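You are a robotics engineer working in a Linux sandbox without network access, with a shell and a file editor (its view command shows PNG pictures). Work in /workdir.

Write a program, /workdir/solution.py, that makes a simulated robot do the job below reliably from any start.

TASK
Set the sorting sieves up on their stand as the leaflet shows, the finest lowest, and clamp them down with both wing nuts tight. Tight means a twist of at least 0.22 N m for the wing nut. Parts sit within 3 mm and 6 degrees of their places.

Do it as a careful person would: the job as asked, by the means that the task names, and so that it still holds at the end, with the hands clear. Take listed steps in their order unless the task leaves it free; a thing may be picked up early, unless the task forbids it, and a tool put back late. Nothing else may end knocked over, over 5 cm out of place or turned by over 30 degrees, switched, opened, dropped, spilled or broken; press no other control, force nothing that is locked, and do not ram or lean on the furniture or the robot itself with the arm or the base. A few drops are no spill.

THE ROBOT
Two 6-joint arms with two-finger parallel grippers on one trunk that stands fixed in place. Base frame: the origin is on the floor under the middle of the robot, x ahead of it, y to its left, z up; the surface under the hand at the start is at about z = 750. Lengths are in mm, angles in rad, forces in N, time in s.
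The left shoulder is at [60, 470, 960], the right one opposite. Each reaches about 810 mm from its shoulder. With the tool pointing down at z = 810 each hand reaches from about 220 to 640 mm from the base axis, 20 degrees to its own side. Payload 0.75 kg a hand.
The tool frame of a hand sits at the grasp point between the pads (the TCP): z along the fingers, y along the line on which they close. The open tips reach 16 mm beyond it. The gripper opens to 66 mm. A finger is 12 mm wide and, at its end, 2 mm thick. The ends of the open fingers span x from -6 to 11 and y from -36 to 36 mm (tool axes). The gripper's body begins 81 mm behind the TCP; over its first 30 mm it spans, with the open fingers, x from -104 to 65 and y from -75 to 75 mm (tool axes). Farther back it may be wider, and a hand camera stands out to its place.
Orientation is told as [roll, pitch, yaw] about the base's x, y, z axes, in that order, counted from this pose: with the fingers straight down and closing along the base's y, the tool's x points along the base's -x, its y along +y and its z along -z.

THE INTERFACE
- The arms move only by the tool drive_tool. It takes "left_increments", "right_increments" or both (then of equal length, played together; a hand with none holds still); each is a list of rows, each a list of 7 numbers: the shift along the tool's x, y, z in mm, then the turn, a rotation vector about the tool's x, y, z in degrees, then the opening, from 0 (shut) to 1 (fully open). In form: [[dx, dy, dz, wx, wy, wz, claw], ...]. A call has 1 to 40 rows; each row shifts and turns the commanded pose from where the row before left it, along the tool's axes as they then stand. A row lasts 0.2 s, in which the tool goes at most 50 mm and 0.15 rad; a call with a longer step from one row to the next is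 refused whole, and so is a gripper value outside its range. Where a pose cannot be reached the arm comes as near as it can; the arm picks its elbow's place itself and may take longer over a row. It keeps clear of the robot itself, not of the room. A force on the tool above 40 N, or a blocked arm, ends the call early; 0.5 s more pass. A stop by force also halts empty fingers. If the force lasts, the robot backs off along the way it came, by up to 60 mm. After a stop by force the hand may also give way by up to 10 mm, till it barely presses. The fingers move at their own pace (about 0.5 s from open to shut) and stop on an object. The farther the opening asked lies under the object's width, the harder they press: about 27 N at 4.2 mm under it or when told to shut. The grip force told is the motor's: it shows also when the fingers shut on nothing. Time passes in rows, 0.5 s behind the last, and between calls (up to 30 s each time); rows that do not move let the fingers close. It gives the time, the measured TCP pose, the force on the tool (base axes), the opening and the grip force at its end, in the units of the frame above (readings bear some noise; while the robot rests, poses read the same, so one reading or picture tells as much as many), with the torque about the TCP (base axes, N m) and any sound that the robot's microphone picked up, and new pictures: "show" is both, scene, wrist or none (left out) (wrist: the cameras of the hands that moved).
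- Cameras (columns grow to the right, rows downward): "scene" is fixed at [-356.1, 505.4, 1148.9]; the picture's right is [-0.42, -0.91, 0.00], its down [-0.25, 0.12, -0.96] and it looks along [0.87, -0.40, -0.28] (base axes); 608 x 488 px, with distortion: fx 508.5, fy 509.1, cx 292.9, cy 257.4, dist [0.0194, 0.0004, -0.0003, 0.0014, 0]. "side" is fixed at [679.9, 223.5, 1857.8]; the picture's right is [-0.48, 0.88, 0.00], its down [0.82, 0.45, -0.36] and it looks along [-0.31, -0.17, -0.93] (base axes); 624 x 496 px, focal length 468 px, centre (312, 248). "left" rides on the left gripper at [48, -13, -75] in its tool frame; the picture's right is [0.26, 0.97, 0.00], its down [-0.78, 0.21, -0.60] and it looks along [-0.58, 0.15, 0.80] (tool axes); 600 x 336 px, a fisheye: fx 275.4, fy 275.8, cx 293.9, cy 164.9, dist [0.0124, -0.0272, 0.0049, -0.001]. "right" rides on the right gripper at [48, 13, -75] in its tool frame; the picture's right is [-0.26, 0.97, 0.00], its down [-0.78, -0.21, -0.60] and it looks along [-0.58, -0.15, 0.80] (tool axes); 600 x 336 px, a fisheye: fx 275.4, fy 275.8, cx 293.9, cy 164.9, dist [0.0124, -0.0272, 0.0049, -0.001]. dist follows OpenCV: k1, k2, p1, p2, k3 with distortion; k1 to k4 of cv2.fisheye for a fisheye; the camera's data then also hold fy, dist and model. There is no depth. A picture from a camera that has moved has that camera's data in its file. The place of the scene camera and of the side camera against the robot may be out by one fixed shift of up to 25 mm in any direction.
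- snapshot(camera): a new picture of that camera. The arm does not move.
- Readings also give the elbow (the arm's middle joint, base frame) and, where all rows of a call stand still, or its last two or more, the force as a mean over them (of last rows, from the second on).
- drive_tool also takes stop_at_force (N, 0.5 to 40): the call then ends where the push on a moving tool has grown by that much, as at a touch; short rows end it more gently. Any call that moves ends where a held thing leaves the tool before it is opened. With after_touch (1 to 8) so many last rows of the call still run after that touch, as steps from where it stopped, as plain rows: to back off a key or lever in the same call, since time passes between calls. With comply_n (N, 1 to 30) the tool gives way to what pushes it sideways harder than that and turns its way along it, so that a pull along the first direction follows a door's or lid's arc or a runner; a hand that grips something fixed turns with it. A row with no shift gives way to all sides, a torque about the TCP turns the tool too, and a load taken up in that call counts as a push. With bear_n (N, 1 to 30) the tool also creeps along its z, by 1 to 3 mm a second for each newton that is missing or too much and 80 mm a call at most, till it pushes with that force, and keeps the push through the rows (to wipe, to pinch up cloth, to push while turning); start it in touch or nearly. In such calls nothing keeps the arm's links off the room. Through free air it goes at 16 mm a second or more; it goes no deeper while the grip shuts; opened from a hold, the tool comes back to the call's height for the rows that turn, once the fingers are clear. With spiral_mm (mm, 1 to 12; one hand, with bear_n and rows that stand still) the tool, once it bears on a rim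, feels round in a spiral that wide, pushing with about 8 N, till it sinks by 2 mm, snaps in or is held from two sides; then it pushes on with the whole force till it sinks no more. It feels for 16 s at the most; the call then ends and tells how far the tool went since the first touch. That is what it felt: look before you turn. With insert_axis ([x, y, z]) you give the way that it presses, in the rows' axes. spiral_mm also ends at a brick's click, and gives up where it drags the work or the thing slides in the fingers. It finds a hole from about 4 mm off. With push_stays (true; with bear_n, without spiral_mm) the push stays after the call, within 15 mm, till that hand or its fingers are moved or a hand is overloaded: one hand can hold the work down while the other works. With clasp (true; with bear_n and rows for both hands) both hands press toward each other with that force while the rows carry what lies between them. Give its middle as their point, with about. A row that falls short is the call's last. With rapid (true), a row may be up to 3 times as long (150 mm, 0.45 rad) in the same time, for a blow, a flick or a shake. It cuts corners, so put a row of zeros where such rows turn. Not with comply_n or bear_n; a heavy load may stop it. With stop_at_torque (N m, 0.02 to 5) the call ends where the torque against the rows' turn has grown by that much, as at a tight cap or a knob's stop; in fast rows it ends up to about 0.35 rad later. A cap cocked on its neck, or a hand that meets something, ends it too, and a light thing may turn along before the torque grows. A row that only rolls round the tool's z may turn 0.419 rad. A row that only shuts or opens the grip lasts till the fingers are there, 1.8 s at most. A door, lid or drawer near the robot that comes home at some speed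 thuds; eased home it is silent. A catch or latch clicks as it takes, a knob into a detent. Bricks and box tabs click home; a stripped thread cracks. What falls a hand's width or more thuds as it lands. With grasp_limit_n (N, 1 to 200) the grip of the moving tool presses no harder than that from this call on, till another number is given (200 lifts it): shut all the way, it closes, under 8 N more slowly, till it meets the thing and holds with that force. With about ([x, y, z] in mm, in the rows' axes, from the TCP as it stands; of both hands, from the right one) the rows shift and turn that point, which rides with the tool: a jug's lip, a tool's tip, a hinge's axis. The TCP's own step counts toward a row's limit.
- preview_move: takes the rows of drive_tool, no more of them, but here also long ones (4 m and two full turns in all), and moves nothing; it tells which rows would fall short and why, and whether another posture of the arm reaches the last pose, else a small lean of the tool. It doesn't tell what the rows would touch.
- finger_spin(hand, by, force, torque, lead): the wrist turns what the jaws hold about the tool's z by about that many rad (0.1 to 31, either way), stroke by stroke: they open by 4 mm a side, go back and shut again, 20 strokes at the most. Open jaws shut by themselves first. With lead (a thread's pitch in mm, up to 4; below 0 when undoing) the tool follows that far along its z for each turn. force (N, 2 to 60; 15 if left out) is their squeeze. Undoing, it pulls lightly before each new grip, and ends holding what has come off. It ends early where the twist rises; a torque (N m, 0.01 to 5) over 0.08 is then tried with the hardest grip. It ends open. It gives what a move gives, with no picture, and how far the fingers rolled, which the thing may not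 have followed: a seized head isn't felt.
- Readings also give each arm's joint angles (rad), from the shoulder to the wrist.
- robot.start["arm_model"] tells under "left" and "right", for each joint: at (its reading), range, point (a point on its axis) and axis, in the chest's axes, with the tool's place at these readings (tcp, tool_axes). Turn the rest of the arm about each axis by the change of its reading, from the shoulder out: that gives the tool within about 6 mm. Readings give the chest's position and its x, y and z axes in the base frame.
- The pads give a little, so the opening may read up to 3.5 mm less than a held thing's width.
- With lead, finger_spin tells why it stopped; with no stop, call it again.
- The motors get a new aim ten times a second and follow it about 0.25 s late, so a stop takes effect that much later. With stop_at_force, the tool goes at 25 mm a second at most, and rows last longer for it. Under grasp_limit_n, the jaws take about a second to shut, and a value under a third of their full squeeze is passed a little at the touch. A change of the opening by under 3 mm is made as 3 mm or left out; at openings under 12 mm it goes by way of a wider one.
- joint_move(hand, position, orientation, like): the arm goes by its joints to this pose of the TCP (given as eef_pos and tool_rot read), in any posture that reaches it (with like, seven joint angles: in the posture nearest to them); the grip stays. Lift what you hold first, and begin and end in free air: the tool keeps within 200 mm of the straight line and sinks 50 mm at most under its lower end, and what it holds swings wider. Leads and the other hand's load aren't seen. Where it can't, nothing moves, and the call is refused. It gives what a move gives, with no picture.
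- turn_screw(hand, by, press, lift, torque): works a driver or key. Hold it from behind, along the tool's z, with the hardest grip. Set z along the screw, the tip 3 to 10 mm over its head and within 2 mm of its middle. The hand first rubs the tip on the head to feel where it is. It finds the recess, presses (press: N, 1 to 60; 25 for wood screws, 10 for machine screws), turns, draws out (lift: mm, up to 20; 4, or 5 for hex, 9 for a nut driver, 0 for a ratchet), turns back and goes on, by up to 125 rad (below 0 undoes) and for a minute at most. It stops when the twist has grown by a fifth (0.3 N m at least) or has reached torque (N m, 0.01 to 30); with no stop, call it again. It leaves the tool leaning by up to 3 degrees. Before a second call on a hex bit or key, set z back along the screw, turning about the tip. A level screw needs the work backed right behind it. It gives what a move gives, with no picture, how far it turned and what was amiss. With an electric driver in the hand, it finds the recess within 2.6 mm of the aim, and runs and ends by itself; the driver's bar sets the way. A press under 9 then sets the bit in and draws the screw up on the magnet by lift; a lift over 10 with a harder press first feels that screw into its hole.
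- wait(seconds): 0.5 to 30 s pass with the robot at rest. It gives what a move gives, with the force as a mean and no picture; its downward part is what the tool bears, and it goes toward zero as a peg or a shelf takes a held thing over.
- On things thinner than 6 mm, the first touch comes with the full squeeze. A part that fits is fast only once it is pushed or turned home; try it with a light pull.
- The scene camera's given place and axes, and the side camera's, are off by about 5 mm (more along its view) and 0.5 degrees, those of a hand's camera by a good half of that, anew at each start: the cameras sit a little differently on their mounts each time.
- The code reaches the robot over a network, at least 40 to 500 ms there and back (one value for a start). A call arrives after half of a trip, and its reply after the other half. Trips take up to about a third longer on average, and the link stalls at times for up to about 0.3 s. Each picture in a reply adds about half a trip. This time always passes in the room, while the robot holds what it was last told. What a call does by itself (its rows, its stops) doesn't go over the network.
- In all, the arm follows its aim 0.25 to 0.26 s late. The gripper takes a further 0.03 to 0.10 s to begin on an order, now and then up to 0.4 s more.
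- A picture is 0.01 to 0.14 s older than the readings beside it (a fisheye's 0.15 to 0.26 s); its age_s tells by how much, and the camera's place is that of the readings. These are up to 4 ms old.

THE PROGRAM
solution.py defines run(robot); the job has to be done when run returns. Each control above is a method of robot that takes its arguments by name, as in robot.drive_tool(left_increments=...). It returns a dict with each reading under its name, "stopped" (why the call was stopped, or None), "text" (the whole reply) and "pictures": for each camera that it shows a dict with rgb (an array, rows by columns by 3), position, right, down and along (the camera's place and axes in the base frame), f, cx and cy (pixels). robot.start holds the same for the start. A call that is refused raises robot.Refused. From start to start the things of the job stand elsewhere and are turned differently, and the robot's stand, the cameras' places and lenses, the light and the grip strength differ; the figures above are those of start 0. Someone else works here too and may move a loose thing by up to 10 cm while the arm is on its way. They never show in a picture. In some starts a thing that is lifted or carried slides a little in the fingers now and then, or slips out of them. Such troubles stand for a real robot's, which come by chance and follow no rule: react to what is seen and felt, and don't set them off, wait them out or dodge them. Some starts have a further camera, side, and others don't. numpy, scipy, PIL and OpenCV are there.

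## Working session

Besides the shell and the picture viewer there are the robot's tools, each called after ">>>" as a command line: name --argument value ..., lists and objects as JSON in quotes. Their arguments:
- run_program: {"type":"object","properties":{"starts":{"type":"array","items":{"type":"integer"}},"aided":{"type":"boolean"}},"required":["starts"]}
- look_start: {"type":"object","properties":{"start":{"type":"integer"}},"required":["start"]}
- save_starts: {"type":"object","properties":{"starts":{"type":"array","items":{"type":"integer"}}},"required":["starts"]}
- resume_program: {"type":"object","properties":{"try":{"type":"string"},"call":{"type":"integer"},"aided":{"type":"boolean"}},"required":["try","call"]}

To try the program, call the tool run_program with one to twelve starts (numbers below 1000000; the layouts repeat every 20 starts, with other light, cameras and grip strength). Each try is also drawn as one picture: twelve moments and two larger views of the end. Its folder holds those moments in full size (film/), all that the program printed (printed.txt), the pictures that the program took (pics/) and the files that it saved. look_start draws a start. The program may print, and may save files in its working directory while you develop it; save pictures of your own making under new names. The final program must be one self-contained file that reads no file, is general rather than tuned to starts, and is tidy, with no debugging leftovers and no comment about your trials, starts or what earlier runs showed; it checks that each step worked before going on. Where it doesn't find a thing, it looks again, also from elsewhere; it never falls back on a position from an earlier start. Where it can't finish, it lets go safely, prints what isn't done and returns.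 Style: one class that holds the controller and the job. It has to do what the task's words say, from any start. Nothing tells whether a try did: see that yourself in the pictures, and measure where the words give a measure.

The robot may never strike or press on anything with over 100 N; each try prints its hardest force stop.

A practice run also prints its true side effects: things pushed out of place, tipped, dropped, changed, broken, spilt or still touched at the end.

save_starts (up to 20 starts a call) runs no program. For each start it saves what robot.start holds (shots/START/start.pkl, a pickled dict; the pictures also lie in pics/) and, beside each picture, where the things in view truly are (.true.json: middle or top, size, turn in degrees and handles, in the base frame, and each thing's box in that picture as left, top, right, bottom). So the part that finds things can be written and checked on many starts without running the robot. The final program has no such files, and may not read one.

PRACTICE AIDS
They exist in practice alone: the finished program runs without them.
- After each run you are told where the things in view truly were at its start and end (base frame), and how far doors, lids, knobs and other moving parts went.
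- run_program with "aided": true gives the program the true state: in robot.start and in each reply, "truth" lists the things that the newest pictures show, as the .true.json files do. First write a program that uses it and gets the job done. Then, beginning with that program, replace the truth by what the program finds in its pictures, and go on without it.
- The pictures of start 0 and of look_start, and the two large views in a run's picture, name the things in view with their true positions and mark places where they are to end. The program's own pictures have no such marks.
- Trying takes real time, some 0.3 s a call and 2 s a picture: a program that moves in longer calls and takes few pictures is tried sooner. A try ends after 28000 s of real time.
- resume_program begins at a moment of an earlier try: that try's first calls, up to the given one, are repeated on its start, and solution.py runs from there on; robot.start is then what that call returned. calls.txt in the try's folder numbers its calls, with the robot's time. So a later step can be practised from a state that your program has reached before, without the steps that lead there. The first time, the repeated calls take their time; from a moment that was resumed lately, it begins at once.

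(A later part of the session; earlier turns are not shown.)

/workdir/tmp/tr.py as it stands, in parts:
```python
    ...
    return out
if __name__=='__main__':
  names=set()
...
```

```bash
cd /workdir; mkdir -p dev; cat > dev/base.py <<'E'
import math, pickle, time
import numpy as np
import cv2
from scipy.spatial.transform import Rotation as Rot
np.set_printoptions(precision=2, suppress=True, linewidth=160)
R0 = np.diag([-1.0, 1.0, -1.0])
def rv(v): return Rot.from_rotvec(np.asarray(v, float)).as_matrix()
def logr(R): return Rot.from_matrix(R).as_rotvec()
def pose(R, p):
    T = np.eye(4); T[:3, :3] = R; T[:3, 3] = p; return T
def inv(T): return pose(T[:3, :3].T, -T[:3, :3].T @ T[:3, 3])
def toolR(yaw=0, tilt=0, heading=None):
    """yaw, tilt, heading in degrees: fingers lean by tilt toward heading"""
    if heading is None: heading = yaw
    h = math.radians(heading)
    return rv(math.radians(tilt) * np.array([math.sin(h), -math.cos(h), 0])) @ rv([0, 0, math.radians(yaw)]) @ R0
class Kin:
    def __init__(s, m, chest):
        s.at = np.array(m['at']); s.rng = np.array(m['range']); s.pt = np.array(m['point']) + chest; s.ax = np.array(m['axis'])
        s.T0 = pose(Rot.from_matrix(np.array(m['tool_axes']).T).as_matrix(), np.array(m['tcp']) + chest)
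    def fk(s, q):
        T = np.eye(4)
        for i in (0, 1, 3, 4, 5, 6):
            R = rv(s.ax[i] / np.linalg.norm(s.ax[i]) * (q[i] - s.at[i]))
            T = T @ pose(R, s.pt[i] - R @ s.pt[i])
        return T @ s.T0
class Dev:
    def __init__(s, robot):
        s.r = robot; s.last = robot.start; s.log = []
        s.cmd = {h: s.meas(h) for h in ('left', 'right')}
        s.claw = {h: 1.0 for h in ('left', 'right')}
    def meas(s, h):
        return pose(Rot.from_euler('xyz', s.last[h + '_tool_rot']).as_matrix() @ R0, s.last[h + '_eef_pos'])
    def rows(s, h, T, step=25, turn=0.1, claw=None):
        A = s.cmd[h]; w = logr(A[:3, :3].T @ T[:3, :3]); d = T[:3, 3] - A[:3, 3]
        n = max(1, int(math.ceil(max(np.linalg.norm(d) / step, np.linalg.norm(w) / turn))))
        if claw is not None: s.claw[h] = claw
        out = []
        for i in range(n):
            R = A[:3, :3] @ rv(w * i / n)
            out.append([float(x) for x in (*(R.T @ d / n), *np.degrees(w / n), s.claw[h])])
        s.cmd[h] = T.copy()
        return out
    def drive(s, h, rows, **kw):
        for i in range(0, len(rows), 40):
            s.last = s.r.drive_tool(**{h + '_increments': rows[i:i + 40]}, **kw)
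            if s.last['stopped']: print('STOP', s.last['stopped']); break
        s.tell(h)
        return s.last
    def tell(s, h):
        M = s.meas(h); C = s.cmd[h]
        print(f"t={s.last['t']:.1f}", h, 'pos', M[:3, 3], 'err', M[:3, 3] - C[:3, 3], np.degrees(logr(M[:3, :3] @ C[:3, :3].T)), 'F', s.last[h + '_ft_force'], 'M', s.last[h + '_moment'], 'w', s.last[h + '_grip_width'], s.last[h + '_grasp_force'], 'q', s.last[h + '_joint angles'])
    def go(s, h, p, R, step=25, turn=0.1, claw=None, **kw):
        return s.drive(h, s.rows(h, pose(R, p), step, turn, claw), **kw)
    def snap(s, cam, tag=''):
        r = s.r.snapshot(camera=cam)
        s.log.append(dict(tag=tag, cam=cam, pic=r['pictures'][cam], truth=r.get('truth'), read={k: v for k, v in s.last.items() if k not in ('pictures', 'truth', 'text')}, cmd={k: v.copy() for k, v in s.cmd.items()}))
        return r
    def save(s):
        pickle.dump(s.log, open('log.pkl', 'wb'))
E
cat > dev/e1.py <<'E'
def run(robot):
    import os
    print(os.getcwd())
    d = Dev(robot)
    kin = {h: Kin(robot.start['arm_model'][h], np.array([0,0,960.])) for h in ('left','right')}
    def look(h, p, R, tag):
        d.go(h, p, R)
        print('  fk err', kin[h].fk(np.array(d.last[h+'_joint angles']))[:3,3]-d.meas(h)[:3,3])
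        d.last = robot.wait(seconds=0.5); d.tell(h)
        return d.snap(h, tag)
    try:
        r = look('left', [340, 200, 950], toolR(0, 0), 'a')
        print(r['text'], list(r.keys()))
        print(d.last['text'])
        look('left', [302, 296, 860], toolR(0, 0), 'lid')
        look('left', [373, 135, 860], toolR(0, 0), 'coarse')
        look('left', [490, 133, 870], toolR(0, 0), 'fine')
        look('left', [420, 140, 960], toolR(-50, 20), 'rod')
        look('left', [460, 55, 945], toolR(-50, 30), 'rod')
        look('left', [340, 250, 1000], toolR(0, 0), 'away')
        look('right', [332, -308, 900], toolR(0, 0), 'nut')
        look('right', [332, -308, 810], toolR(0, 0), 'nut')
        look('right', [332, -308, 810], toolR(60, 0), 'nut')
        look('right', [332, -308, 810], toolR(120, 0), 'nut')
        look('right', [332, -308, 810], toolR(175, 0), 'nut')
        look('right', [332, -308, 860], toolR(40, 0), 'nut')
        look('right', [400, -275, 830], toolR(0, 30), 'pan')
        look('right', [470, -275, 860], toolR(0, 0), 'pan')
        look('right', [340, -60, 900], toolR(0, 0), 'yoke')
        look('right', [340, -30, 860], toolR(0, 15), 'yoke')
        look('right', [400, -20, 850], toolR(0, 40), 'stand')
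        look('right', [350, -250, 980], toolR(0, 20), 'back')
        look('right', [470, -390, 900], toolR(-50, 40), 'leaflet')
    finally:
        d.save()
E
cat dev/base.py dev/e1.py > solution.py
```

```text
(no output)
```

>>> run_program --starts '[0]' --aided true

```text
start 0: the program ran to its end; ended at 81 s after 60 calls; force stops 0; side effects: none; picture: runs/002_start0/film.png
truly, at the start (base frame, mm): catch pan middle [480.0, -275.0, 776.0], turned -90.0 degrees; fine sieve middle [511.0, 133.0, 776.0], turned 83.0 degrees; medium sieve middle [366.0, -195.0, 776.0], turned -34.0 degrees; coarse sieve middle [373.0, 135.0, 776.0], turned 36.0 degrees; sieve lid middle [302.0, 296.0, 773.0], turned 116.0 degrees; clamp yoke middle [360.0, -20.0, 764.0], turned -90.0 degrees; wing nut middle [475.0, -138.0, 766.0], turned -56.0 degrees; wing nut middle [332.0, -308.0, 766.0], turned -174.0 degrees; sieve board middle [425.0, -20.0, 754.0], turned -90.0 degrees; sieve stand middle [475.0, -20.0, 838.0], turned -90.0 degrees; cord lock barrel middle [595.0, 61.0, 758.0], turned 119.0 degrees; cord lock barrel middle [602.0, 87.0, 758.0], turned -33.0 degrees; cord lock barrel middle [608.0, 45.0, 758.0], turned 121.0 degrees; cord lock barrel middle [616.0, 69.0, 758.0], turned 16.0 degrees; cord lock barrel middle [606.0, 147.0, 758.0], turned 106.0 degrees; cord lock plunger middle [592.0, 174.0, 754.0], turned -69.0 degrees
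truly, at the end (base frame, mm): catch pan middle [480.0, -275.0, 776.0], turned -90.0 degrees; fine sieve middle [511.0, 133.0, 776.0], turned 83.0 degrees; medium sieve middle [366.0, -195.0, 776.0], turned -34.0 degrees; coarse sieve middle [373.0, 135.0, 776.0], turned 36.0 degrees; sieve lid middle [302.0, 296.0, 773.0], turned 116.0 degrees; clamp yoke middle [360.0, -20.0, 764.0], turned -90.0 degrees; wing nut middle [475.0, -138.0, 766.0], turned -56.0 degrees; wing nut middle [332.0, -308.0, 766.0], turned -174.0 degrees; sieve leaflet middle [565.0, -490.0, 883.0], turned -165.0 degrees; cord lock barrel middle [536.0, 352.0, 758.0], turned -149.0 degrees; cord lock plunger middle [578.0, 232.0, 754.0], turned 30.0 degrees; cord lock barrel middle [583.0, 281.0, 758.0], turned 144.0 degrees; cord lock plunger middle [585.0, 214.0, 754.0], turned 94.0 degrees; cord lock plunger middle [588.0, 262.0, 754.0], turned 143.0 degrees; cord lock barrel middle [576.0, 351.0, 758.0], turned 106.0 degrees; cord lock barrel middle [604.0, 283.0, 758.0], turned -47.0 degrees
7 -273.7  834.8] err [2.7 1.3 4.8] [ 0.79 -0.6  -0.05] F [-0.4, -1.3, 3.2] M [0.03, 0.03, 0.04] w 66.0 0.1 q [0.677, 0.213, 0.0, 2.251, -0.939, 0.394, 1.511]
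t=59.9 right pos [ 466.1 -273.5  860.9] err [-3.9  1.5  0.9] [0.17 0.   0.17] F [-8.6, -4.3, -0.2] M [-0.04, -0.07, -0.09] w 66.0 0.0 q [0.449, 0.461, 0.0, 1.602, 0.005, 1.079, 0.442]
  fk err [-0.04  0.15 -0.19]
t=61.1 right pos [ 466.4 -273.   861.4] err [-3.6  2.   1.4] [0.29 0.23 0.17] F [-9.0, -2.5, 0.6] M [0.0, -0.12, -0.05] w 66.0 0.0 q [0.449, 0.463, 0.0, 1.597, 0.007, 1.084, 0.44]
t=64.4 right pos [339.6 -62.2 900.8] err [-0.4 -2.2  0.8] [-0.23 -0.    0.23] F [-6.6, -9.4, -0.9] M [0.08, 0.0, 0.06] w 66.0 0.0 q [0.97, 0.548, 0.0, 1.309, -0.002, 1.288, 0.967]
  fk err [ 0.19 -0.3  -0.15]
t=65.7 right pos [339.9 -62.  900.9] err [-0.1 -2.   0.9] [-0.23 -0.12  0.23] F [-6.1, -9.0, -0.4] M [0.15, -0.04, 0.04] w 66.0 0.0 q [0.97, 0.548, 0.0, 1.307, -0.002, 1.288, 0.967]
t=67.4 right pos [342.8 -28.3 866.3] err [2.8 1.7 6.3] [ 0.61 -0.18 -0.01] F [1.2, 1.3, 3.1] M [-0.05, 0.11, 0.04] w 66.0 0.1 q [1.089, 0.602, 0.0, 1.36, -0.264, 1.061, 1.204]
  fk err [-0.42  0.04  0.15]
t=68.6 right pos [343.4 -28.7 865.8] err [3.4 1.3 5.8] [ 0.5  -0.41  0.02] F [1.2, 1.9, 3.0] M [-0.13, 0.12, -0.04] w 66.0 0.0 q [1.089, 0.602, 0.0, 1.361, -0.267, 1.058, 1.206]
t=70.7 right pos [404.7 -20.9 855.6] err [ 4.7 -0.9  5.6] [ 0.31  0.12 -0.32] F [0.4, 1.4, 3.1] M [-0.13, 0.07, -0.08] w 66.0 0.0 q [1.122, 0.686, 0.0, 1.391, -0.822, 0.908, 1.602]
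  fk err [-0.36  0.04  0.1 ]
t=71.9 right pos [405.  -20.9 855.5] err [ 5.  -0.9  5.5] [ 0.18 -0.11 -0.25] F [0.2, -0.1, 3.2] M [-0.1, 0.06, -0.07] w 66.0 0.0 q [1.122, 0.688, 0.0, 1.391, -0.827, 0.908, 1.602]
t=75.2 right pos [ 351.6 -247.   978.3] err [ 1.6  3.  -1.7] [-0.   -0.11 -0.11] F [5.8, 5.4, -0.5] M [0.09, -0.1, -0.03] w 66.0 0.0 q [0.785, -0.091, 0.0, 1.995, -0.291, 1.004, 0.915]
  fk err [0.19 0.2  0.18]
t=76.4 right pos [ 350.6 -247.5  978.2] err [ 0.6  2.5 -1.8] [ 0.    0.   -0.11] F [4.4, 6.7, 0.4] M [0.04, -0.08, -0.01] w 66.0 0.1 q [0.785, -0.093, 0.0, 1.998, -0.29, 1.005, 0.913]
t=79.5 right pos [ 466.6 -387.7  900. ] err [-3.4  2.3  0. ] [0.42 0.58 0.29] F [-7.1, -4.6, 0.4] M [0.11, 0.05, 0.06] w 66.0 0.2 q [0.503, 0.251, 0.0, 1.969, -0.853, 0.969, 1.888]
  fk err [-0.   -0.2  -0.09]
t=80.7 right pos [ 467.4 -387.7  899.8] err [-2.6  2.3 -0.2] [0.36 0.48 0.21] F [-7.2, -3.5, 0.0] M [0.12, 0.03, 0.09] w 66.0 0.0 q [0.503, 0.253, 0.0, 1.965, -0.853, 0.97, 1.89]
```

```bash
cd /workdir; ls runs/002_start0 runs/002_start0/pics; head -c 5000 runs/002_start0/printed.txt; head -5 runs/002_start0/calls.txt | cut -c1-300
cat > dev/mont.py <<'E'
import sys, pickle, cv2, numpy as np
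def mont(ims, cols, out, scale=1.0):
    ims=[cv2.resize(i,None,fx=scale,fy=scale,interpolation=cv2.INTER_CUBIC if scale>1 else cv2.INTER_AREA) for i in ims]
    h=max(i.shape[0] for i in ims); w=max(i.shape[1] for i in ims)
    rows=(len(ims)+cols-1)//cols
    M=np.zeros((rows*h,cols*w,3),np.uint8)
    for k,i in enumerate(ims): M[k//cols*h:k//cols*h+i.shape[0],k%cols*w:k%cols*w+i.shape[1]]=i
    cv2.imwrite(out,M)
if __name__=='__main__':
    log=pickle.load(open(sys.argv[1]+'/log.pkl','rb'))
    idx=eval(sys.argv[2]); cols=int(sys.argv[3]); sc=float(sys.argv[4])
    ims=[]
    for i in idx:
        if i>=len(log): continue
        im=np.ascontiguousarray(log[i]['pic']['rgb'][:,:,::-1])
        cv2.putText(im,f"{i} {log[i]['tag']}",(5,15),0,0.5,(0,255,255),1); ims.append(im)
    mont(ims,cols,'/workdir/tmp/m.png',sc)
E
python3 dev/mont.py runs/002_start0 "[1,2,3,4,5,8,9,10,11,13,14,16]" 3 1.1
```

```text
runs/002_start0:
calls.txt
film
film.png
log.pkl
pics
printed.txt
solution.py

runs/002_start0/pics:
000_left.json
000_left.png
000_right.json
000_right.png
000_scene.json
000_scene.png
000_side.json
000_side.png
003_left.json
003_left.png
007_left.json
007_left.png
011_left.json
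011_left.png
014_left.json
014_left.png
018_left.json
018_left.png
021_left.json
021_left.png
025_left.json
025_left.png
029_right.json
029_right.png
032_right.json
032_right.png
036_right.json
036_right.png
040_right.json
040_right.png
043_right.json
043_right.png
047_right.json
047_right.png
051_right.json
051_right.png
054_right.json
054_right.png
058_right.json
058_right.png
061_right.json
061_right.png
065_right.json
065_right.png
069_right.json
069_right.png
072_right.json
072_right.png
/workdir/runs/002_start0
t=1.9 left pos [340.5 197.7 948.4] err [ 0.5 -2.3 -1.6] [0.17 0.29 0.11] F [6.7, -6.8, 0.1] M [0.1, 0.06, 0.04] w 66.0 0.2 q [0.77, 0.168, 0.0, 1.735, 0.002, 1.246, 0.77]
  fk err [ 0.03 -0.17 -0.16]
t=3.1 left pos [340.  198.1 948.1] err [ 0.  -1.9 -1.9] [ 0.17  0.29 -0.  ] F [6.2, -6.5, 0.2] M [0.16, 0.05, 0.07] w 66.0 0.1 q [0.77, 0.166, 0.0, 1.738, 0.002, 1.244, 0.77]
taken ['stopped', 'text', 'taken', 'truth', 'pictures']
t: 3.1
left_eef_pos: [340.0, 198.1, 948.1]
left_tool_rot: [0.003, 0.005, 0.0]
left_ft_force: [6.2, -6.5, 0.2]
left_mean force: [6.6, -7.33, 0.16]
left_moment: [0.16, 0.05, 0.07]
left_grip_width: 66.0
left_grasp_force: 0.1
left_joint angles: [0.77, 0.166, 0.0, 1.738, 0.002, 1.244, 0.77]
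left_elbow: [138.0, 394.9, 1245.6]
right_eef_pos: [357.9, -215.0, 1050.7]
right_tool_rot: [-0.014, 0.018, 0.002]
right_ft_force: [-1.8, -0.5, -2.0]
right_mean force: [-1.73, -2.0, -1.36]
right_moment: [0.1, -0.09, 0.04]
right_grip_width: 66.0
right_grasp_force: 0.1
right_joint angles: [0.709, 0.126, 0.0, 1.443, 0.0, 1.595, 0.705]
right_elbow: [134.0, -407.0, 1249.9]
chest position: [0.0, 0.0, 960.0]
chest axes: [[1.0, 0.0, 0.0], [0.0, 1.0, 0.0], [0.0, 0.0, 1.0]]
t=5.4 left pos [302.7 292.2 860.5] err [ 0.7 -3.8  0.5] [-0.23  0.17  0.  ] F [6.2, -5.8, -2.3] M [0.09, 0.06, 0.04] w 66.0 0.0 q [0.628, 0.051, 0.0, 2.236, 0.007, 0.859, 0.623]
  fk err [-0.31  0.57 -0.64]
t=6.6 left pos [302.4 292.5 860.2] err [ 0.4 -3.5  0.2] [-0.23  0.17  0.  ] F [4.7, -5.4, -1.6] M [0.14, 0.08, 0.0] w 66.0 0.0 q [0.628, 0.049, 0.0, 2.238, 0.007, 0.855, 0.623]
t=9.3 left pos [373.  139.1 863.5] err [0.  4.1 3.5] [-0.11  0.11  0.11] F [-6.0, 7.6, 0.4] M [-0.1, -0.05, -0.04] w 66.0 0.0 q [0.812, 0.469, 0.0, 1.578, 0.005, 1.096, 0.812]
  fk err [-0.45  0.04 -0.08]
t=10.5 left pos [373.5 138.3 863.2] err [0.5 3.3 3.2] [-0.11  0.11  0.17] F [-6.0, 8.1, -0.7] M [-0.12, -0.01, -0.04] w 66.0 0.0 q [0.812, 0.473, 0.0, 1.573, 0.005, 1.096, 0.812]
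t=12.7 left pos [487.5 133.  871.6] err [-2.5  0.   1.6] [-0.    0.29  0.17] F [-11.0, 8.7, -0.6] M [0.03, -0.05, 0.1] w 66.0 0.1 q [0.667, 0.771, 0.0, 1.009, 0.003, 1.367, 0.668]
  fk err [-0.25 -0.1   0.03]
t=13.9 left pos [487.9 132.7 871.7] err [-2.1 -0.3  1.7] [-0.    0.29  0.11] F [-10.9, 9.9, -0.8] M [-0.05, -0.1, 0.03] w 66.0 0.1 q [0.667, 0.773, 0.0, 1.004, 0.005, 1.368, 0.667]
t=17.0 left pos [423.5 141.4 955.4] err [ 3.5  1.4 -4.6] [0.53 0.8  0.29] F [8.8, -6.6, 0.4] M [0.11, 0.05, 0.04] w 66.0 0.0 q [0.712, 0.276, 0.0, 1.593, 0.066, 0.944, -0.183]
  fk err [0.85 0.09 0.17]
t=18.2 left pos [423.  141.5 954.9] err [ 3.   1.5 -5.1] [0.53 0.8  0.29] F [8.5, -7.7, 0.0] M [0.1, 0.1, 0.03] w 66.0 0.0 q [0.714, 0.274, 0.0, 1.597, 0.068, 0.944, -0.185]
t=20.1 left pos [458.5  60.3 944.7] err [-1.5  5.3 -0.3] [0.37 0.77 0.13] F [-6.9, 8.7, -0.6] M [0.08, 0.08, -0.05] w 66.0 0.0 q [0.782, 0.459, 0.0, 1.393, 0.068, 0.784, -0.124]
  fk err [0.19 0.21 0.2 ]
t=21.3 left pos [460.1  59.8 944.9] err [ 0.1  4.8 -0.1] [0.31 0.39 0.15] F [-7.1, 8.5, -0.3] M [0.08, 0.18, -0.09] w 66.0 0.1 q [0.782, 0.463, 0.0, 1.391, 0.063, 0.778, -0.12]
t=24.5 left pos [342.9 246.9 998.9] err [ 2.9 -3.1 -1.1] [-0.17  0.12 -0.8 ] F [7.4, -4.9, 1.7] M [-0.03, -0.09, -0.09] w 66.0 0.1 q [0.665, 0.023, 0.0, 1.749, 0.005, 1.37, 0.649]
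  fk err [ 0.12 -0.01 -0.04]
t=25.8 left pos [342.5 247.1 998.7] err [ 2.5 -2.9 -1.3] [-0.17  0.23 -0.8 ] F [6.6, -5.9, 1.6] M [-0.03, -0.14, -0.14] w 66.0 0.2 q [0.665, 0.023, 0.0, 1.751, 0.005, 1.37, 0.651]
t=28.4 right pos [ 332.7 -304.4  901.2] err [0.7 3.6 1.2] [0.17 0.   0.23] F [4.3, 3.9, 0.2] M [-0.09, 0.07, -0.05] w 66.0 0.0 q [0.545, 0.014, 0.0, 2.112, 0.003, 1.014, 0.538]
  fk err [-0.11  0.26  0.09]
t=29.6 right pos [ 332.5 -304.7  900.7] err [0.5 3.3 0.7] [0.17 0.   0.23] F [3.7, 3.2, 0.7] M [-0.11, 0.11, -0.07] w 66.0 0.0 q [0.545, 0.014, 0.0, 2.114, 0.003, 1.012, 0.538]
t=31.5 right pos [ 334.2 -304.1  815.2] err [2.2 3.9 5.2] [ 0.63 -0.63  0.18] F [1.8, 1.1, 3.1] M [-0.09, 0.04, -0.02] w 66.0 0.0 q [0.543, 0.209, 0.0, 2.215, 0.005, 0.703, 0.534]
  fk err [0.1  0.41 0.2 ]
t=32.8 right pos [ 334.4 -304.   814.6] err [2.4 4.  4.6] [ 0.63 -0.63  0.18] F [-0.1, 0.6, 3.8] M [-0.09, 0.05, -0.05] w 66.0 0.0 q [0.543, 0.211, 0.0, 2.217, 0.005, 0.702, 0.534]
t=36.3 right pos [ 333.7 -304.4  812.8] err [1.7 3.6 2.8] [ 0.54 -0.44 -0.24] F [-1.8, 1.2, 1.3] M [0.02, -0.13, -0.02] w 66.0 0.0 q [0.541, 0.215, 0.0, 2.217, 0.007, 0.698, -0.51]
  fk err [0.06 0.05 0.29]
t=37.5 right pos [ 333.4 -304.7  812.7] err [1.4 3.3 2.7] [ 0.55 -0.32 -0.01] F [-1.2, -0.6, 2.4] M [0.0, 0.06, -0.03] w 66.0 0.0 q [0.541, 0.216, 0.0, 2.217, 0.007, 0.7, -0.513]
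t=40.8 right pos [ 333.3 -304.9  812.7] err [1.3 3.1 2.7] [ 0.5  -0.31 -0.83] F [0.3, 0.1, 1.9] M [0.02, 0.09, -0.12] w 66.0 0.1 q [0.541, 0.216, 0.0, 2.218, 0.005, 0.7, -1.545]
  fk err [-0.35 -0.25 -0.13]
t=42.0 right pos [ 333.3 -305.2  812.6] err [1.3 2.8 2.6] [ 0.4  -0.36 -0.6 ] F [0.2, 0.6, 2.1] M [-0.03, 0.11, -0.14] w 661 1.9 s drive_tool
2 3.1 s wait
3 3.4 s snapshot
4 5.4 s drive_tool
5 6.6 s wait
```

View /workdir/tmp/m.png

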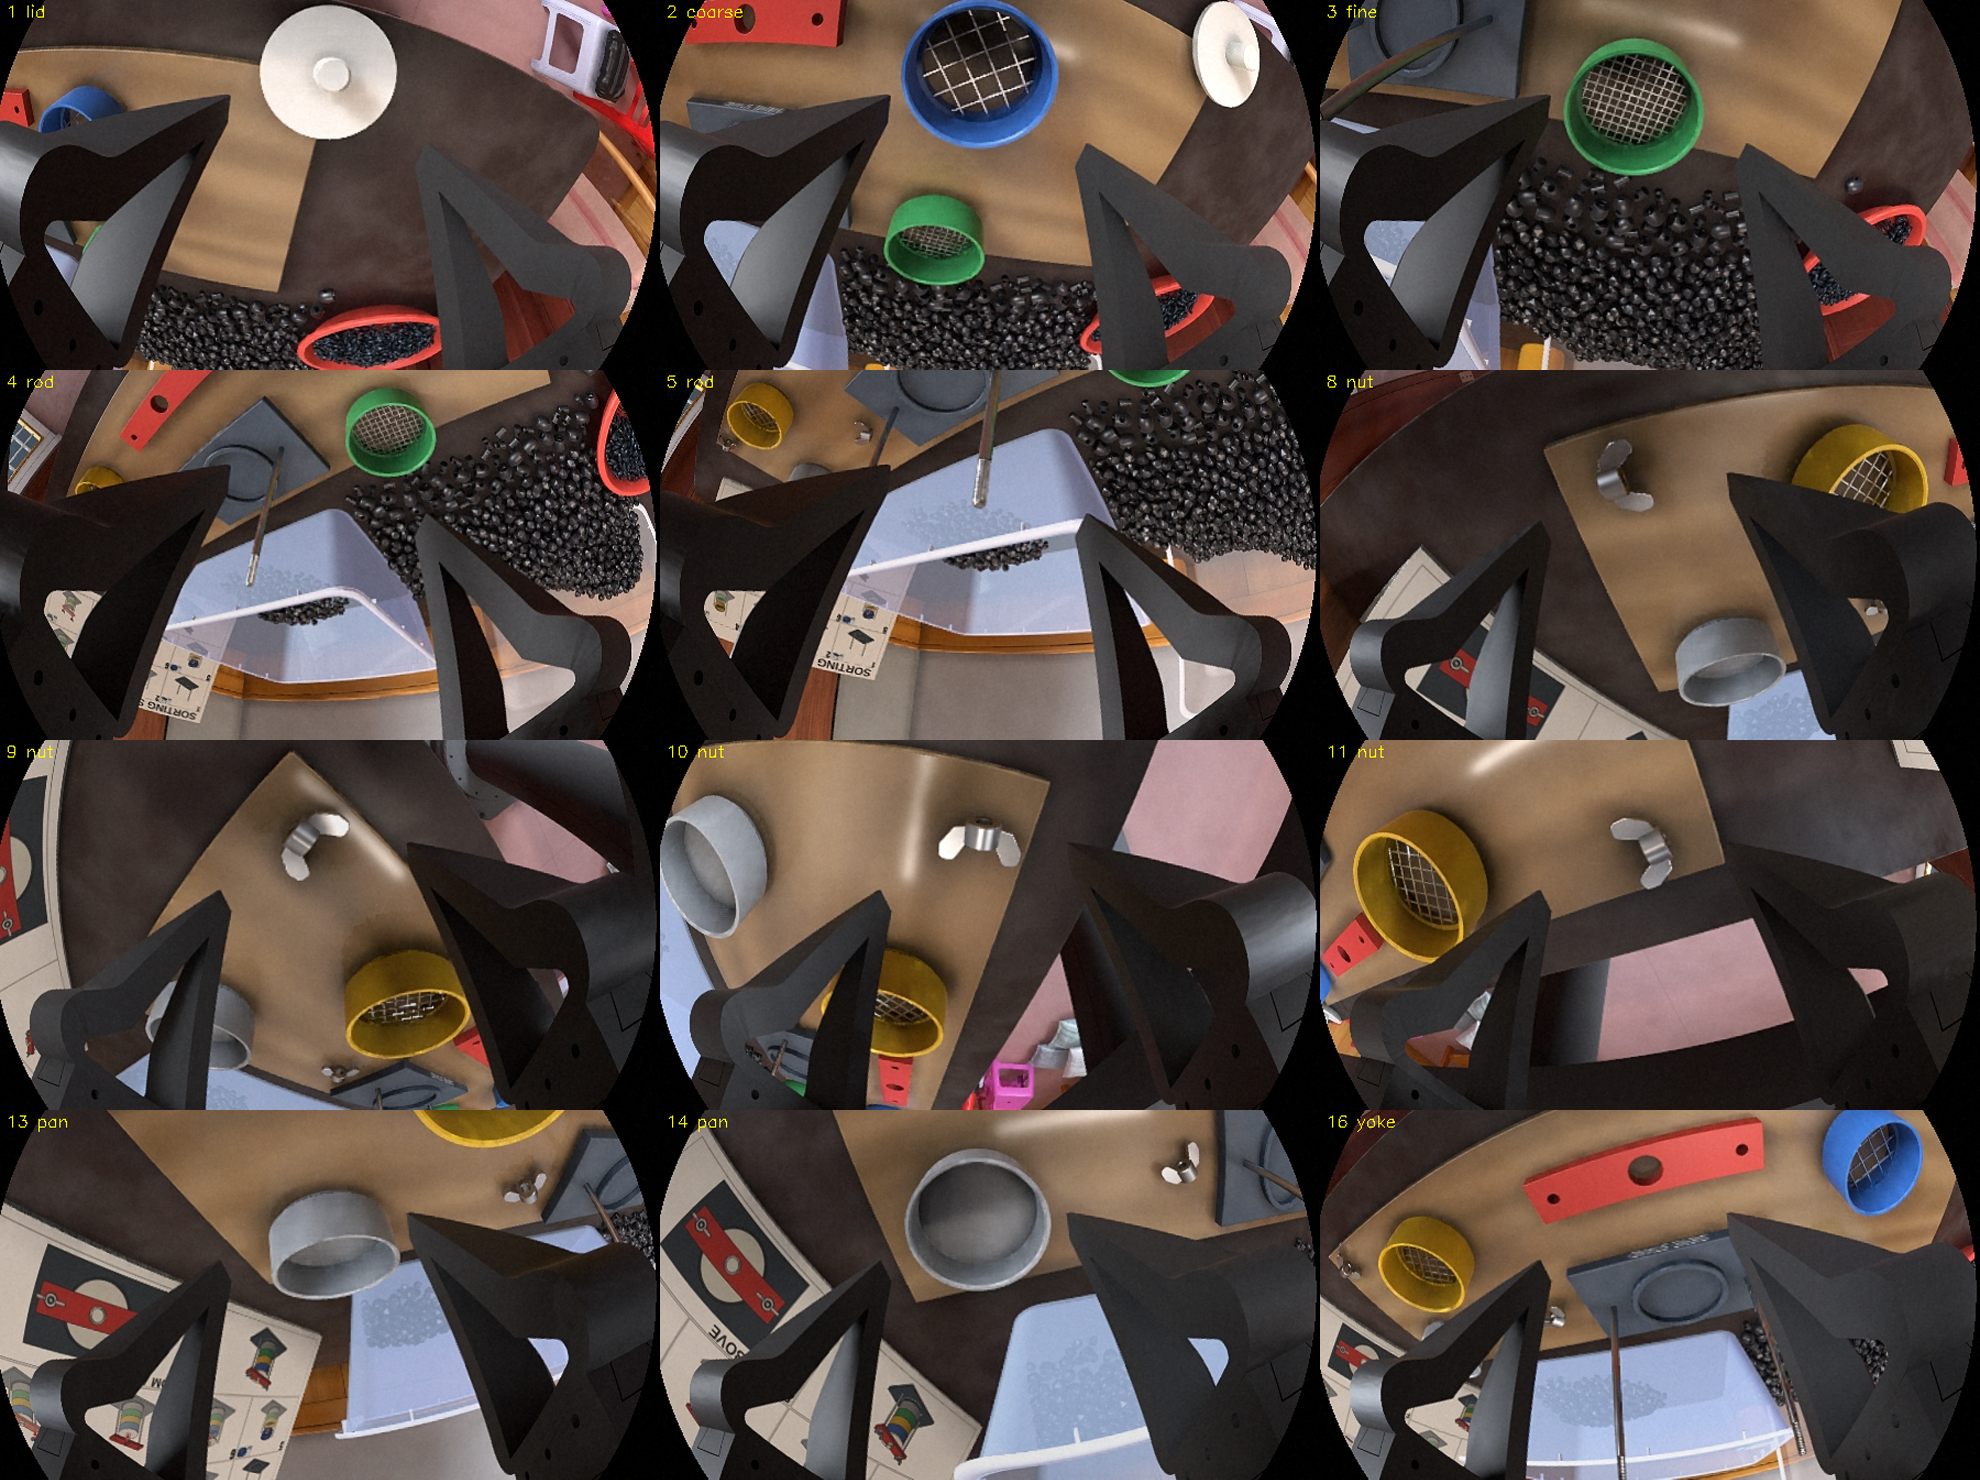

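```bash
cd /workdir; ls -la --time-style=full-iso runs/002_start0/pics/*.png runs/002_start0/*.* | awk '{print $7,$9}' | sort | sed -n '1,8p;22,32p'; python3 -c "
import pickle,cv2,numpy as np,sys
sys.path.insert(0,'dev')
from mont import mont
log=pickle.load(open('runs/002_start0/log.pkl','rb'))
g=lambda i: np.ascontiguousarray(log[i]['pic']['rgb'][:,:,::-1])
def crop(i,x,y,w,h,s): return cv2.resize(g(i)[y:y+h,x:x+w],None,fx=s,fy=s,interpolation=cv2.INTER_CUBIC)
a=cv2.resize(cv2.rotate(g(19),cv2.ROTATE_180),None,fx=1.6,fy=1.6,interpolation=cv2.INTER_CUBIC)
b=cv2.resize(cv2.rotate(g(17),cv2.ROTATE_180),None,fx=1.6,fy=1.6,interpolation=cv2.INTER_CUBIC)
c=np.hstack([crop(10,242,45,96,96,5),crop(9,240,50,96,96,5),crop(5,270,70,48,60,8)[:480],crop(13,450,45,60,48,10)[:,:576]])
cv2.imwrite('tmp/m.png',np.vstack([np.hstack([a,b]),c]))
print(log[17]['truth'])
"
```

```text
00:00:00.000000000 runs/002_start0/calls.txt
00:00:00.000000000 runs/002_start0/film.png
00:00:00.000000000 runs/002_start0/pics/000_left.png
00:00:00.000000000 runs/002_start0/pics/000_right.png
00:00:00.000000000 runs/002_start0/pics/000_scene.png
00:00:00.000000000 runs/002_start0/pics/000_side.png
00:00:00.000000000 runs/002_start0/pics/003_left.png
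00:00:00.000000000 runs/002_start0/pics/007_left.png
00:00:00.000000000 runs/002_start0/pics/058_right.png
00:00:00.000000000 runs/002_start0/pics/061_right.png
00:00:00.000000000 runs/002_start0/pics/065_right.png
00:00:00.000000000 runs/002_start0/pics/069_right.png
00:00:00.000000000 runs/002_start0/pics/072_right.png
12:58:32.310545457 runs/002_start0/solution.py
13:00:05.840723170 runs/002_start0/printed.txt
13:00:06.873027767 runs/002_start0/log.pkl
[{'name': 'catch pan', 'centre': [480.0, -275.0, 776.0], 'size': [77.0, 77.0, 34.0], 'yaw': -90.0, 'tilt': 0, 'foot_top_z': [759.0, 793.0]}, {'name': 'fine sieve', 'centre': [511.0, 133.0, 776.0], 'size': [77.0, 77.0, 34.0], 'yaw': 83.0, 'tilt': 0, 'foot_top_z': [759.0, 793.0]}, {'name': 'medium sieve', 'centre': [366.0, -195.0, 776.0], 'size': [77.0, 77.0, 34.0], 'yaw': -34.0, 'tilt': 0, 'foot_top_z': [759.0, 793.0]}, {'name': 'coarse sieve', 'centre': [373.0, 135.0, 776.0], 'size': [77.0, 77.0, 34.0], 'yaw': 36.0, 'tilt': 0, 'foot_top_z': [759.0, 793.0]}, {'name': 'sieve lid', 'centre': [302.0, 296.0, 773.0], 'size': [76.0, 76.0, 30.0], 'yaw': 116.0, 'tilt': 14, 'foot_top_z': [746.0, 800.0]}, {'name': 'clamp yoke', 'centre': [360.0, -20.0, 764.0], 'size': [144.0, 32.0, 10.0], 'yaw': -90.0, 'tilt': 0, 'foot_top_z': [759.0, 769.0]}, {'name': 'wing nut', 'centre': [475.0, -138.0, 766.0], 'size': [35.0, 15.0, 19.0], 'yaw': -56.0, 'tilt': 90, 'foot_top_z': [759.0, 774.0]}, {'name': 'wing nut', 'centre': [332.0, -308.0, 766.0], 'size': [35.0, 15.0, 19.0], 'yaw': -174.0, 'tilt': 90, 'foot_top_z': [759.0, 774.0]}, {'name': 'sieve board', 'centre': [425.0, -20.0, 754.0], 'size': [640.0, 230.0, 9.0], 'yaw': -90.0, 'tilt': 0, 'foot_top_z': [750.0, 759.0]}, {'name': 'sieve stand', 'centre': [475.0, -20.0, 838.0], 'size': [160.0,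 100.0, 158.0], 'yaw': -90.0, 'tilt': 0, 'foot_top_z': [759.0, 917.0]}, {'name': 'cord lock plunger', 'centre': [585.0, 75.0, 754.0], 'size': [9.0, 9.0, 12.0], 'yaw': -100.0, 'tilt': 86, 'foot_top_z': [748.0, 760.0]}, {'name': 'cord lock barrel', 'centre': [595.0, 61.0, 758.0], 'size': [15.0, 16.0, 17.0], 'yaw': 119.0, 'tilt': 90, 'foot_top_z': [748.0, 767.0]}, {'name': 'cord lock barrel', 'centre': [608.0, 45.0, 758.0], 'size': [15.0, 16.0, 17.0], 'yaw': 121.0, 'tilt': 90, 'foot_top_z': [748.0, 767.0]}, {'name': 'cord lock plunger', 'centre': [586.0, 96.0, 754.0], 'size': [9.0, 9.0, 12.0], 'yaw': 163.0, 'tilt': 86, 'foot_top_z': [747.0, 760.0]}, {'name': 'cord lock barrel', 'centre': [602.0, 87.0, 758.0], 'size': [15.0, 16.0, 17.0], 'yaw': -33.0, 'tilt': 88, 'foot_top_z': [746.0, 769.0]}, {'name': 'cord lock barrel', 'centre': [616.0, 69.0, 758.0], 'size': [15.0, 16.0, 17.0], 'yaw': 16.0, 'tilt': 88, 'foot_top_z': [747.0, 769.0]}]
```

View /workdir/tmp/m.png

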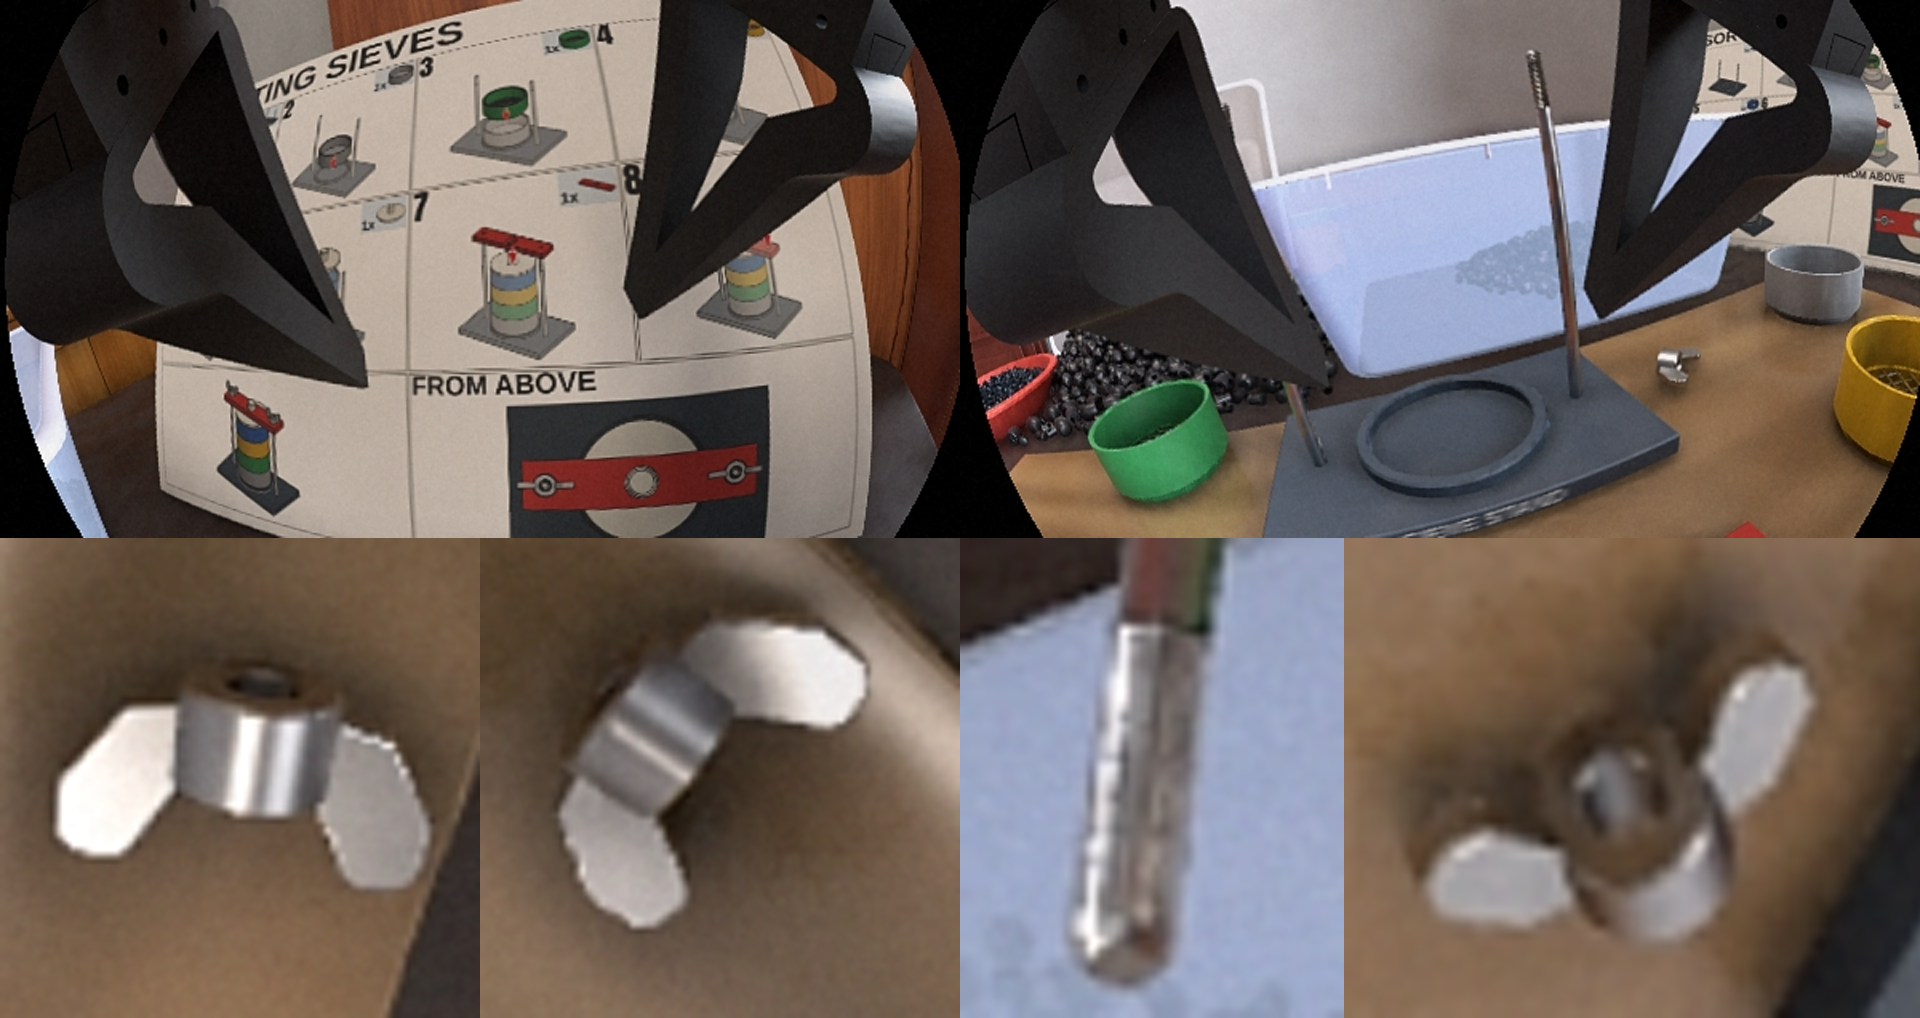

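```bash
cd /workdir
cat > dev/cam.py <<'E'
import sys; sys.path.insert(0,'/workdir/dev')
from base import *
from mont import mont
class Cam:
    def __init__(s, pic):
        s.rgb=pic['rgb']; s.f=np.array([pic['f'],pic.get('fy',pic['f'])]); s.c=np.array([pic['cx'],pic['cy']]); s.k=np.array(pic.get('dist',[0]*5),float); s.fish=pic.get('model')=='fisheye'
        s.T=pose(Rot.from_matrix(np.array([pic['right'],pic['down'],pic['along']]).T).as_matrix(),pic['position'])
    def proj(s,P,T=None):
        T=s.T if T is None else T
        Q=(np.asarray(P,float)-T[:3,3])@T[:3,:3]
        if s.fish:
            r=np.hypot(Q[...,0],Q[...,1])+1e-9; t=np.arctan2(r,Q[...,2]); t2=np.minimum(t,1.4)**2
            d=t*(1+t2*(s.k[0]+t2*(s.k[1]+t2*(s.k[2]+t2*s.k[3]))))
            return Q[...,:2]*(d/r)[...,None]*s.f+s.c
        x=Q[...,:2]/Q[...,2:]; r2=(x**2).sum(-1,keepdims=True)
        return x*(1+s.k[0]*r2+s.k[1]*r2*r2)*s.f+s.c
    def ray(s,uv):
        x=(np.asarray(uv,float)-s.c)/s.f; d=np.linalg.norm(x,axis=-1)+1e-9; t=d.copy()
        for _ in range(8):
            t2=t*t; t=d/(1+t2*(s.k[0]+t2*(s.k[1]+t2*(s.k[2]+t2*s.k[3]))))
        return np.concatenate([x*(np.sin(t)/d)[...,None],np.cos(t)[...,None]],-1)
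def circle(c,r,n=60):
    a=np.linspace(0,2*np.pi,n,endpoint=False); return np.array(c)+np.stack([r*np.cos(a),r*np.sin(a),0*a],1)
def seg(a,b,n=20): return np.linspace(a,b,n)
def rect(c,w,h,n=20):
    c=np.array(c,float); P=[c+[sx*w/2,sy*h/2,0] for sx,sy in ((-1,-1),(1,-1),(1,1),(-1,1))]
    return np.vstack([seg(P[i],P[(i+1)%4],n) for i in range(4)])
def draw(im,uv,col,s=1):
    for u,v in uv:
        if 0<=u<2000 and 0<=v<2000: cv2.circle(im,(int(round(((u+.5)*s-.5)*16)),int(round(((v+.5)*s-.5)*16))),16,col,-1,cv2.LINE_AA,4)
def big(rgb,s): return cv2.resize(np.ascontiguousarray(rgb[:,:,::-1]),None,fx=s,fy=s,interpolation=cv2.INTER_CUBIC)
E
cat > tmp/o1.py <<'E'
import sys; sys.path.insert(0,'/workdir/dev')
from cam import *
log=pickle.load(open('runs/002_start0/log.pkl','rb'))
P=np.vstack([rect([425,-20,759],230,640,60),rect([475,-20,769],100,160),rect([360,-20,769],32,144),seg([475,36,769],[475,36,917]),seg([475,-76,769],[475,-76,917])]+[circle([x,y,793],38.5) for x,y in ((480,-275),(511,133),(366,-195),(373,135))])
ims=[]
for i in (0,3,4,15,16,17):
    c=Cam(log[i]['pic']); im=big(c.rgb,1.5); draw(im,c.proj(P),(0,255,255),1.5)
    h=log[i]['cam']; r=log[i]['read']; T=pose(Rot.from_euler('xyz', r[h + '_tool_rot']).as_matrix() @ R0, r[h + '_eef_pos'])
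    print((inv(T)@c.T)[:3].round(3).tolist())
    F=np.array([[x,y,z] for x in (-6,6) for y in (-33,33) for z in (0,16)])
    draw(im,c.proj(F@T[:3,:3].T+T[:3,3]),(255,0,255),1.5)
    ims.append(im)
mont(ims,2,'tmp/m.png')
E
python3 tmp/o1.py
```

```text
[[0.256, -0.777, -0.575, 48.474], [0.967, 0.206, 0.153, -11.476], [-0.0, -0.595, 0.803, -74.793]]
[[0.256, -0.777, -0.575, 48.496], [0.967, 0.205, 0.153, -11.004], [-0.0, -0.595, 0.803, -74.658]]
[[0.256, -0.776, -0.576, 49.478], [0.967, 0.206, 0.152, -12.104], [0.0, -0.596, 0.803, -75.357]]
[[-0.258, -0.777, -0.575, 48.097], [0.966, -0.208, -0.153, 13.094], [-0.001, -0.595, 0.804, -74.849]]
[[-0.256, -0.776, -0.576, 48.671], [0.967, -0.206, -0.153, 12.937], [0.0, -0.596, 0.803, -74.402]]
[[-0.256, -0.777, -0.575, 48.407], [0.967, -0.205, -0.152, 12.803], [0.0, -0.595, 0.804, -74.716]]
```

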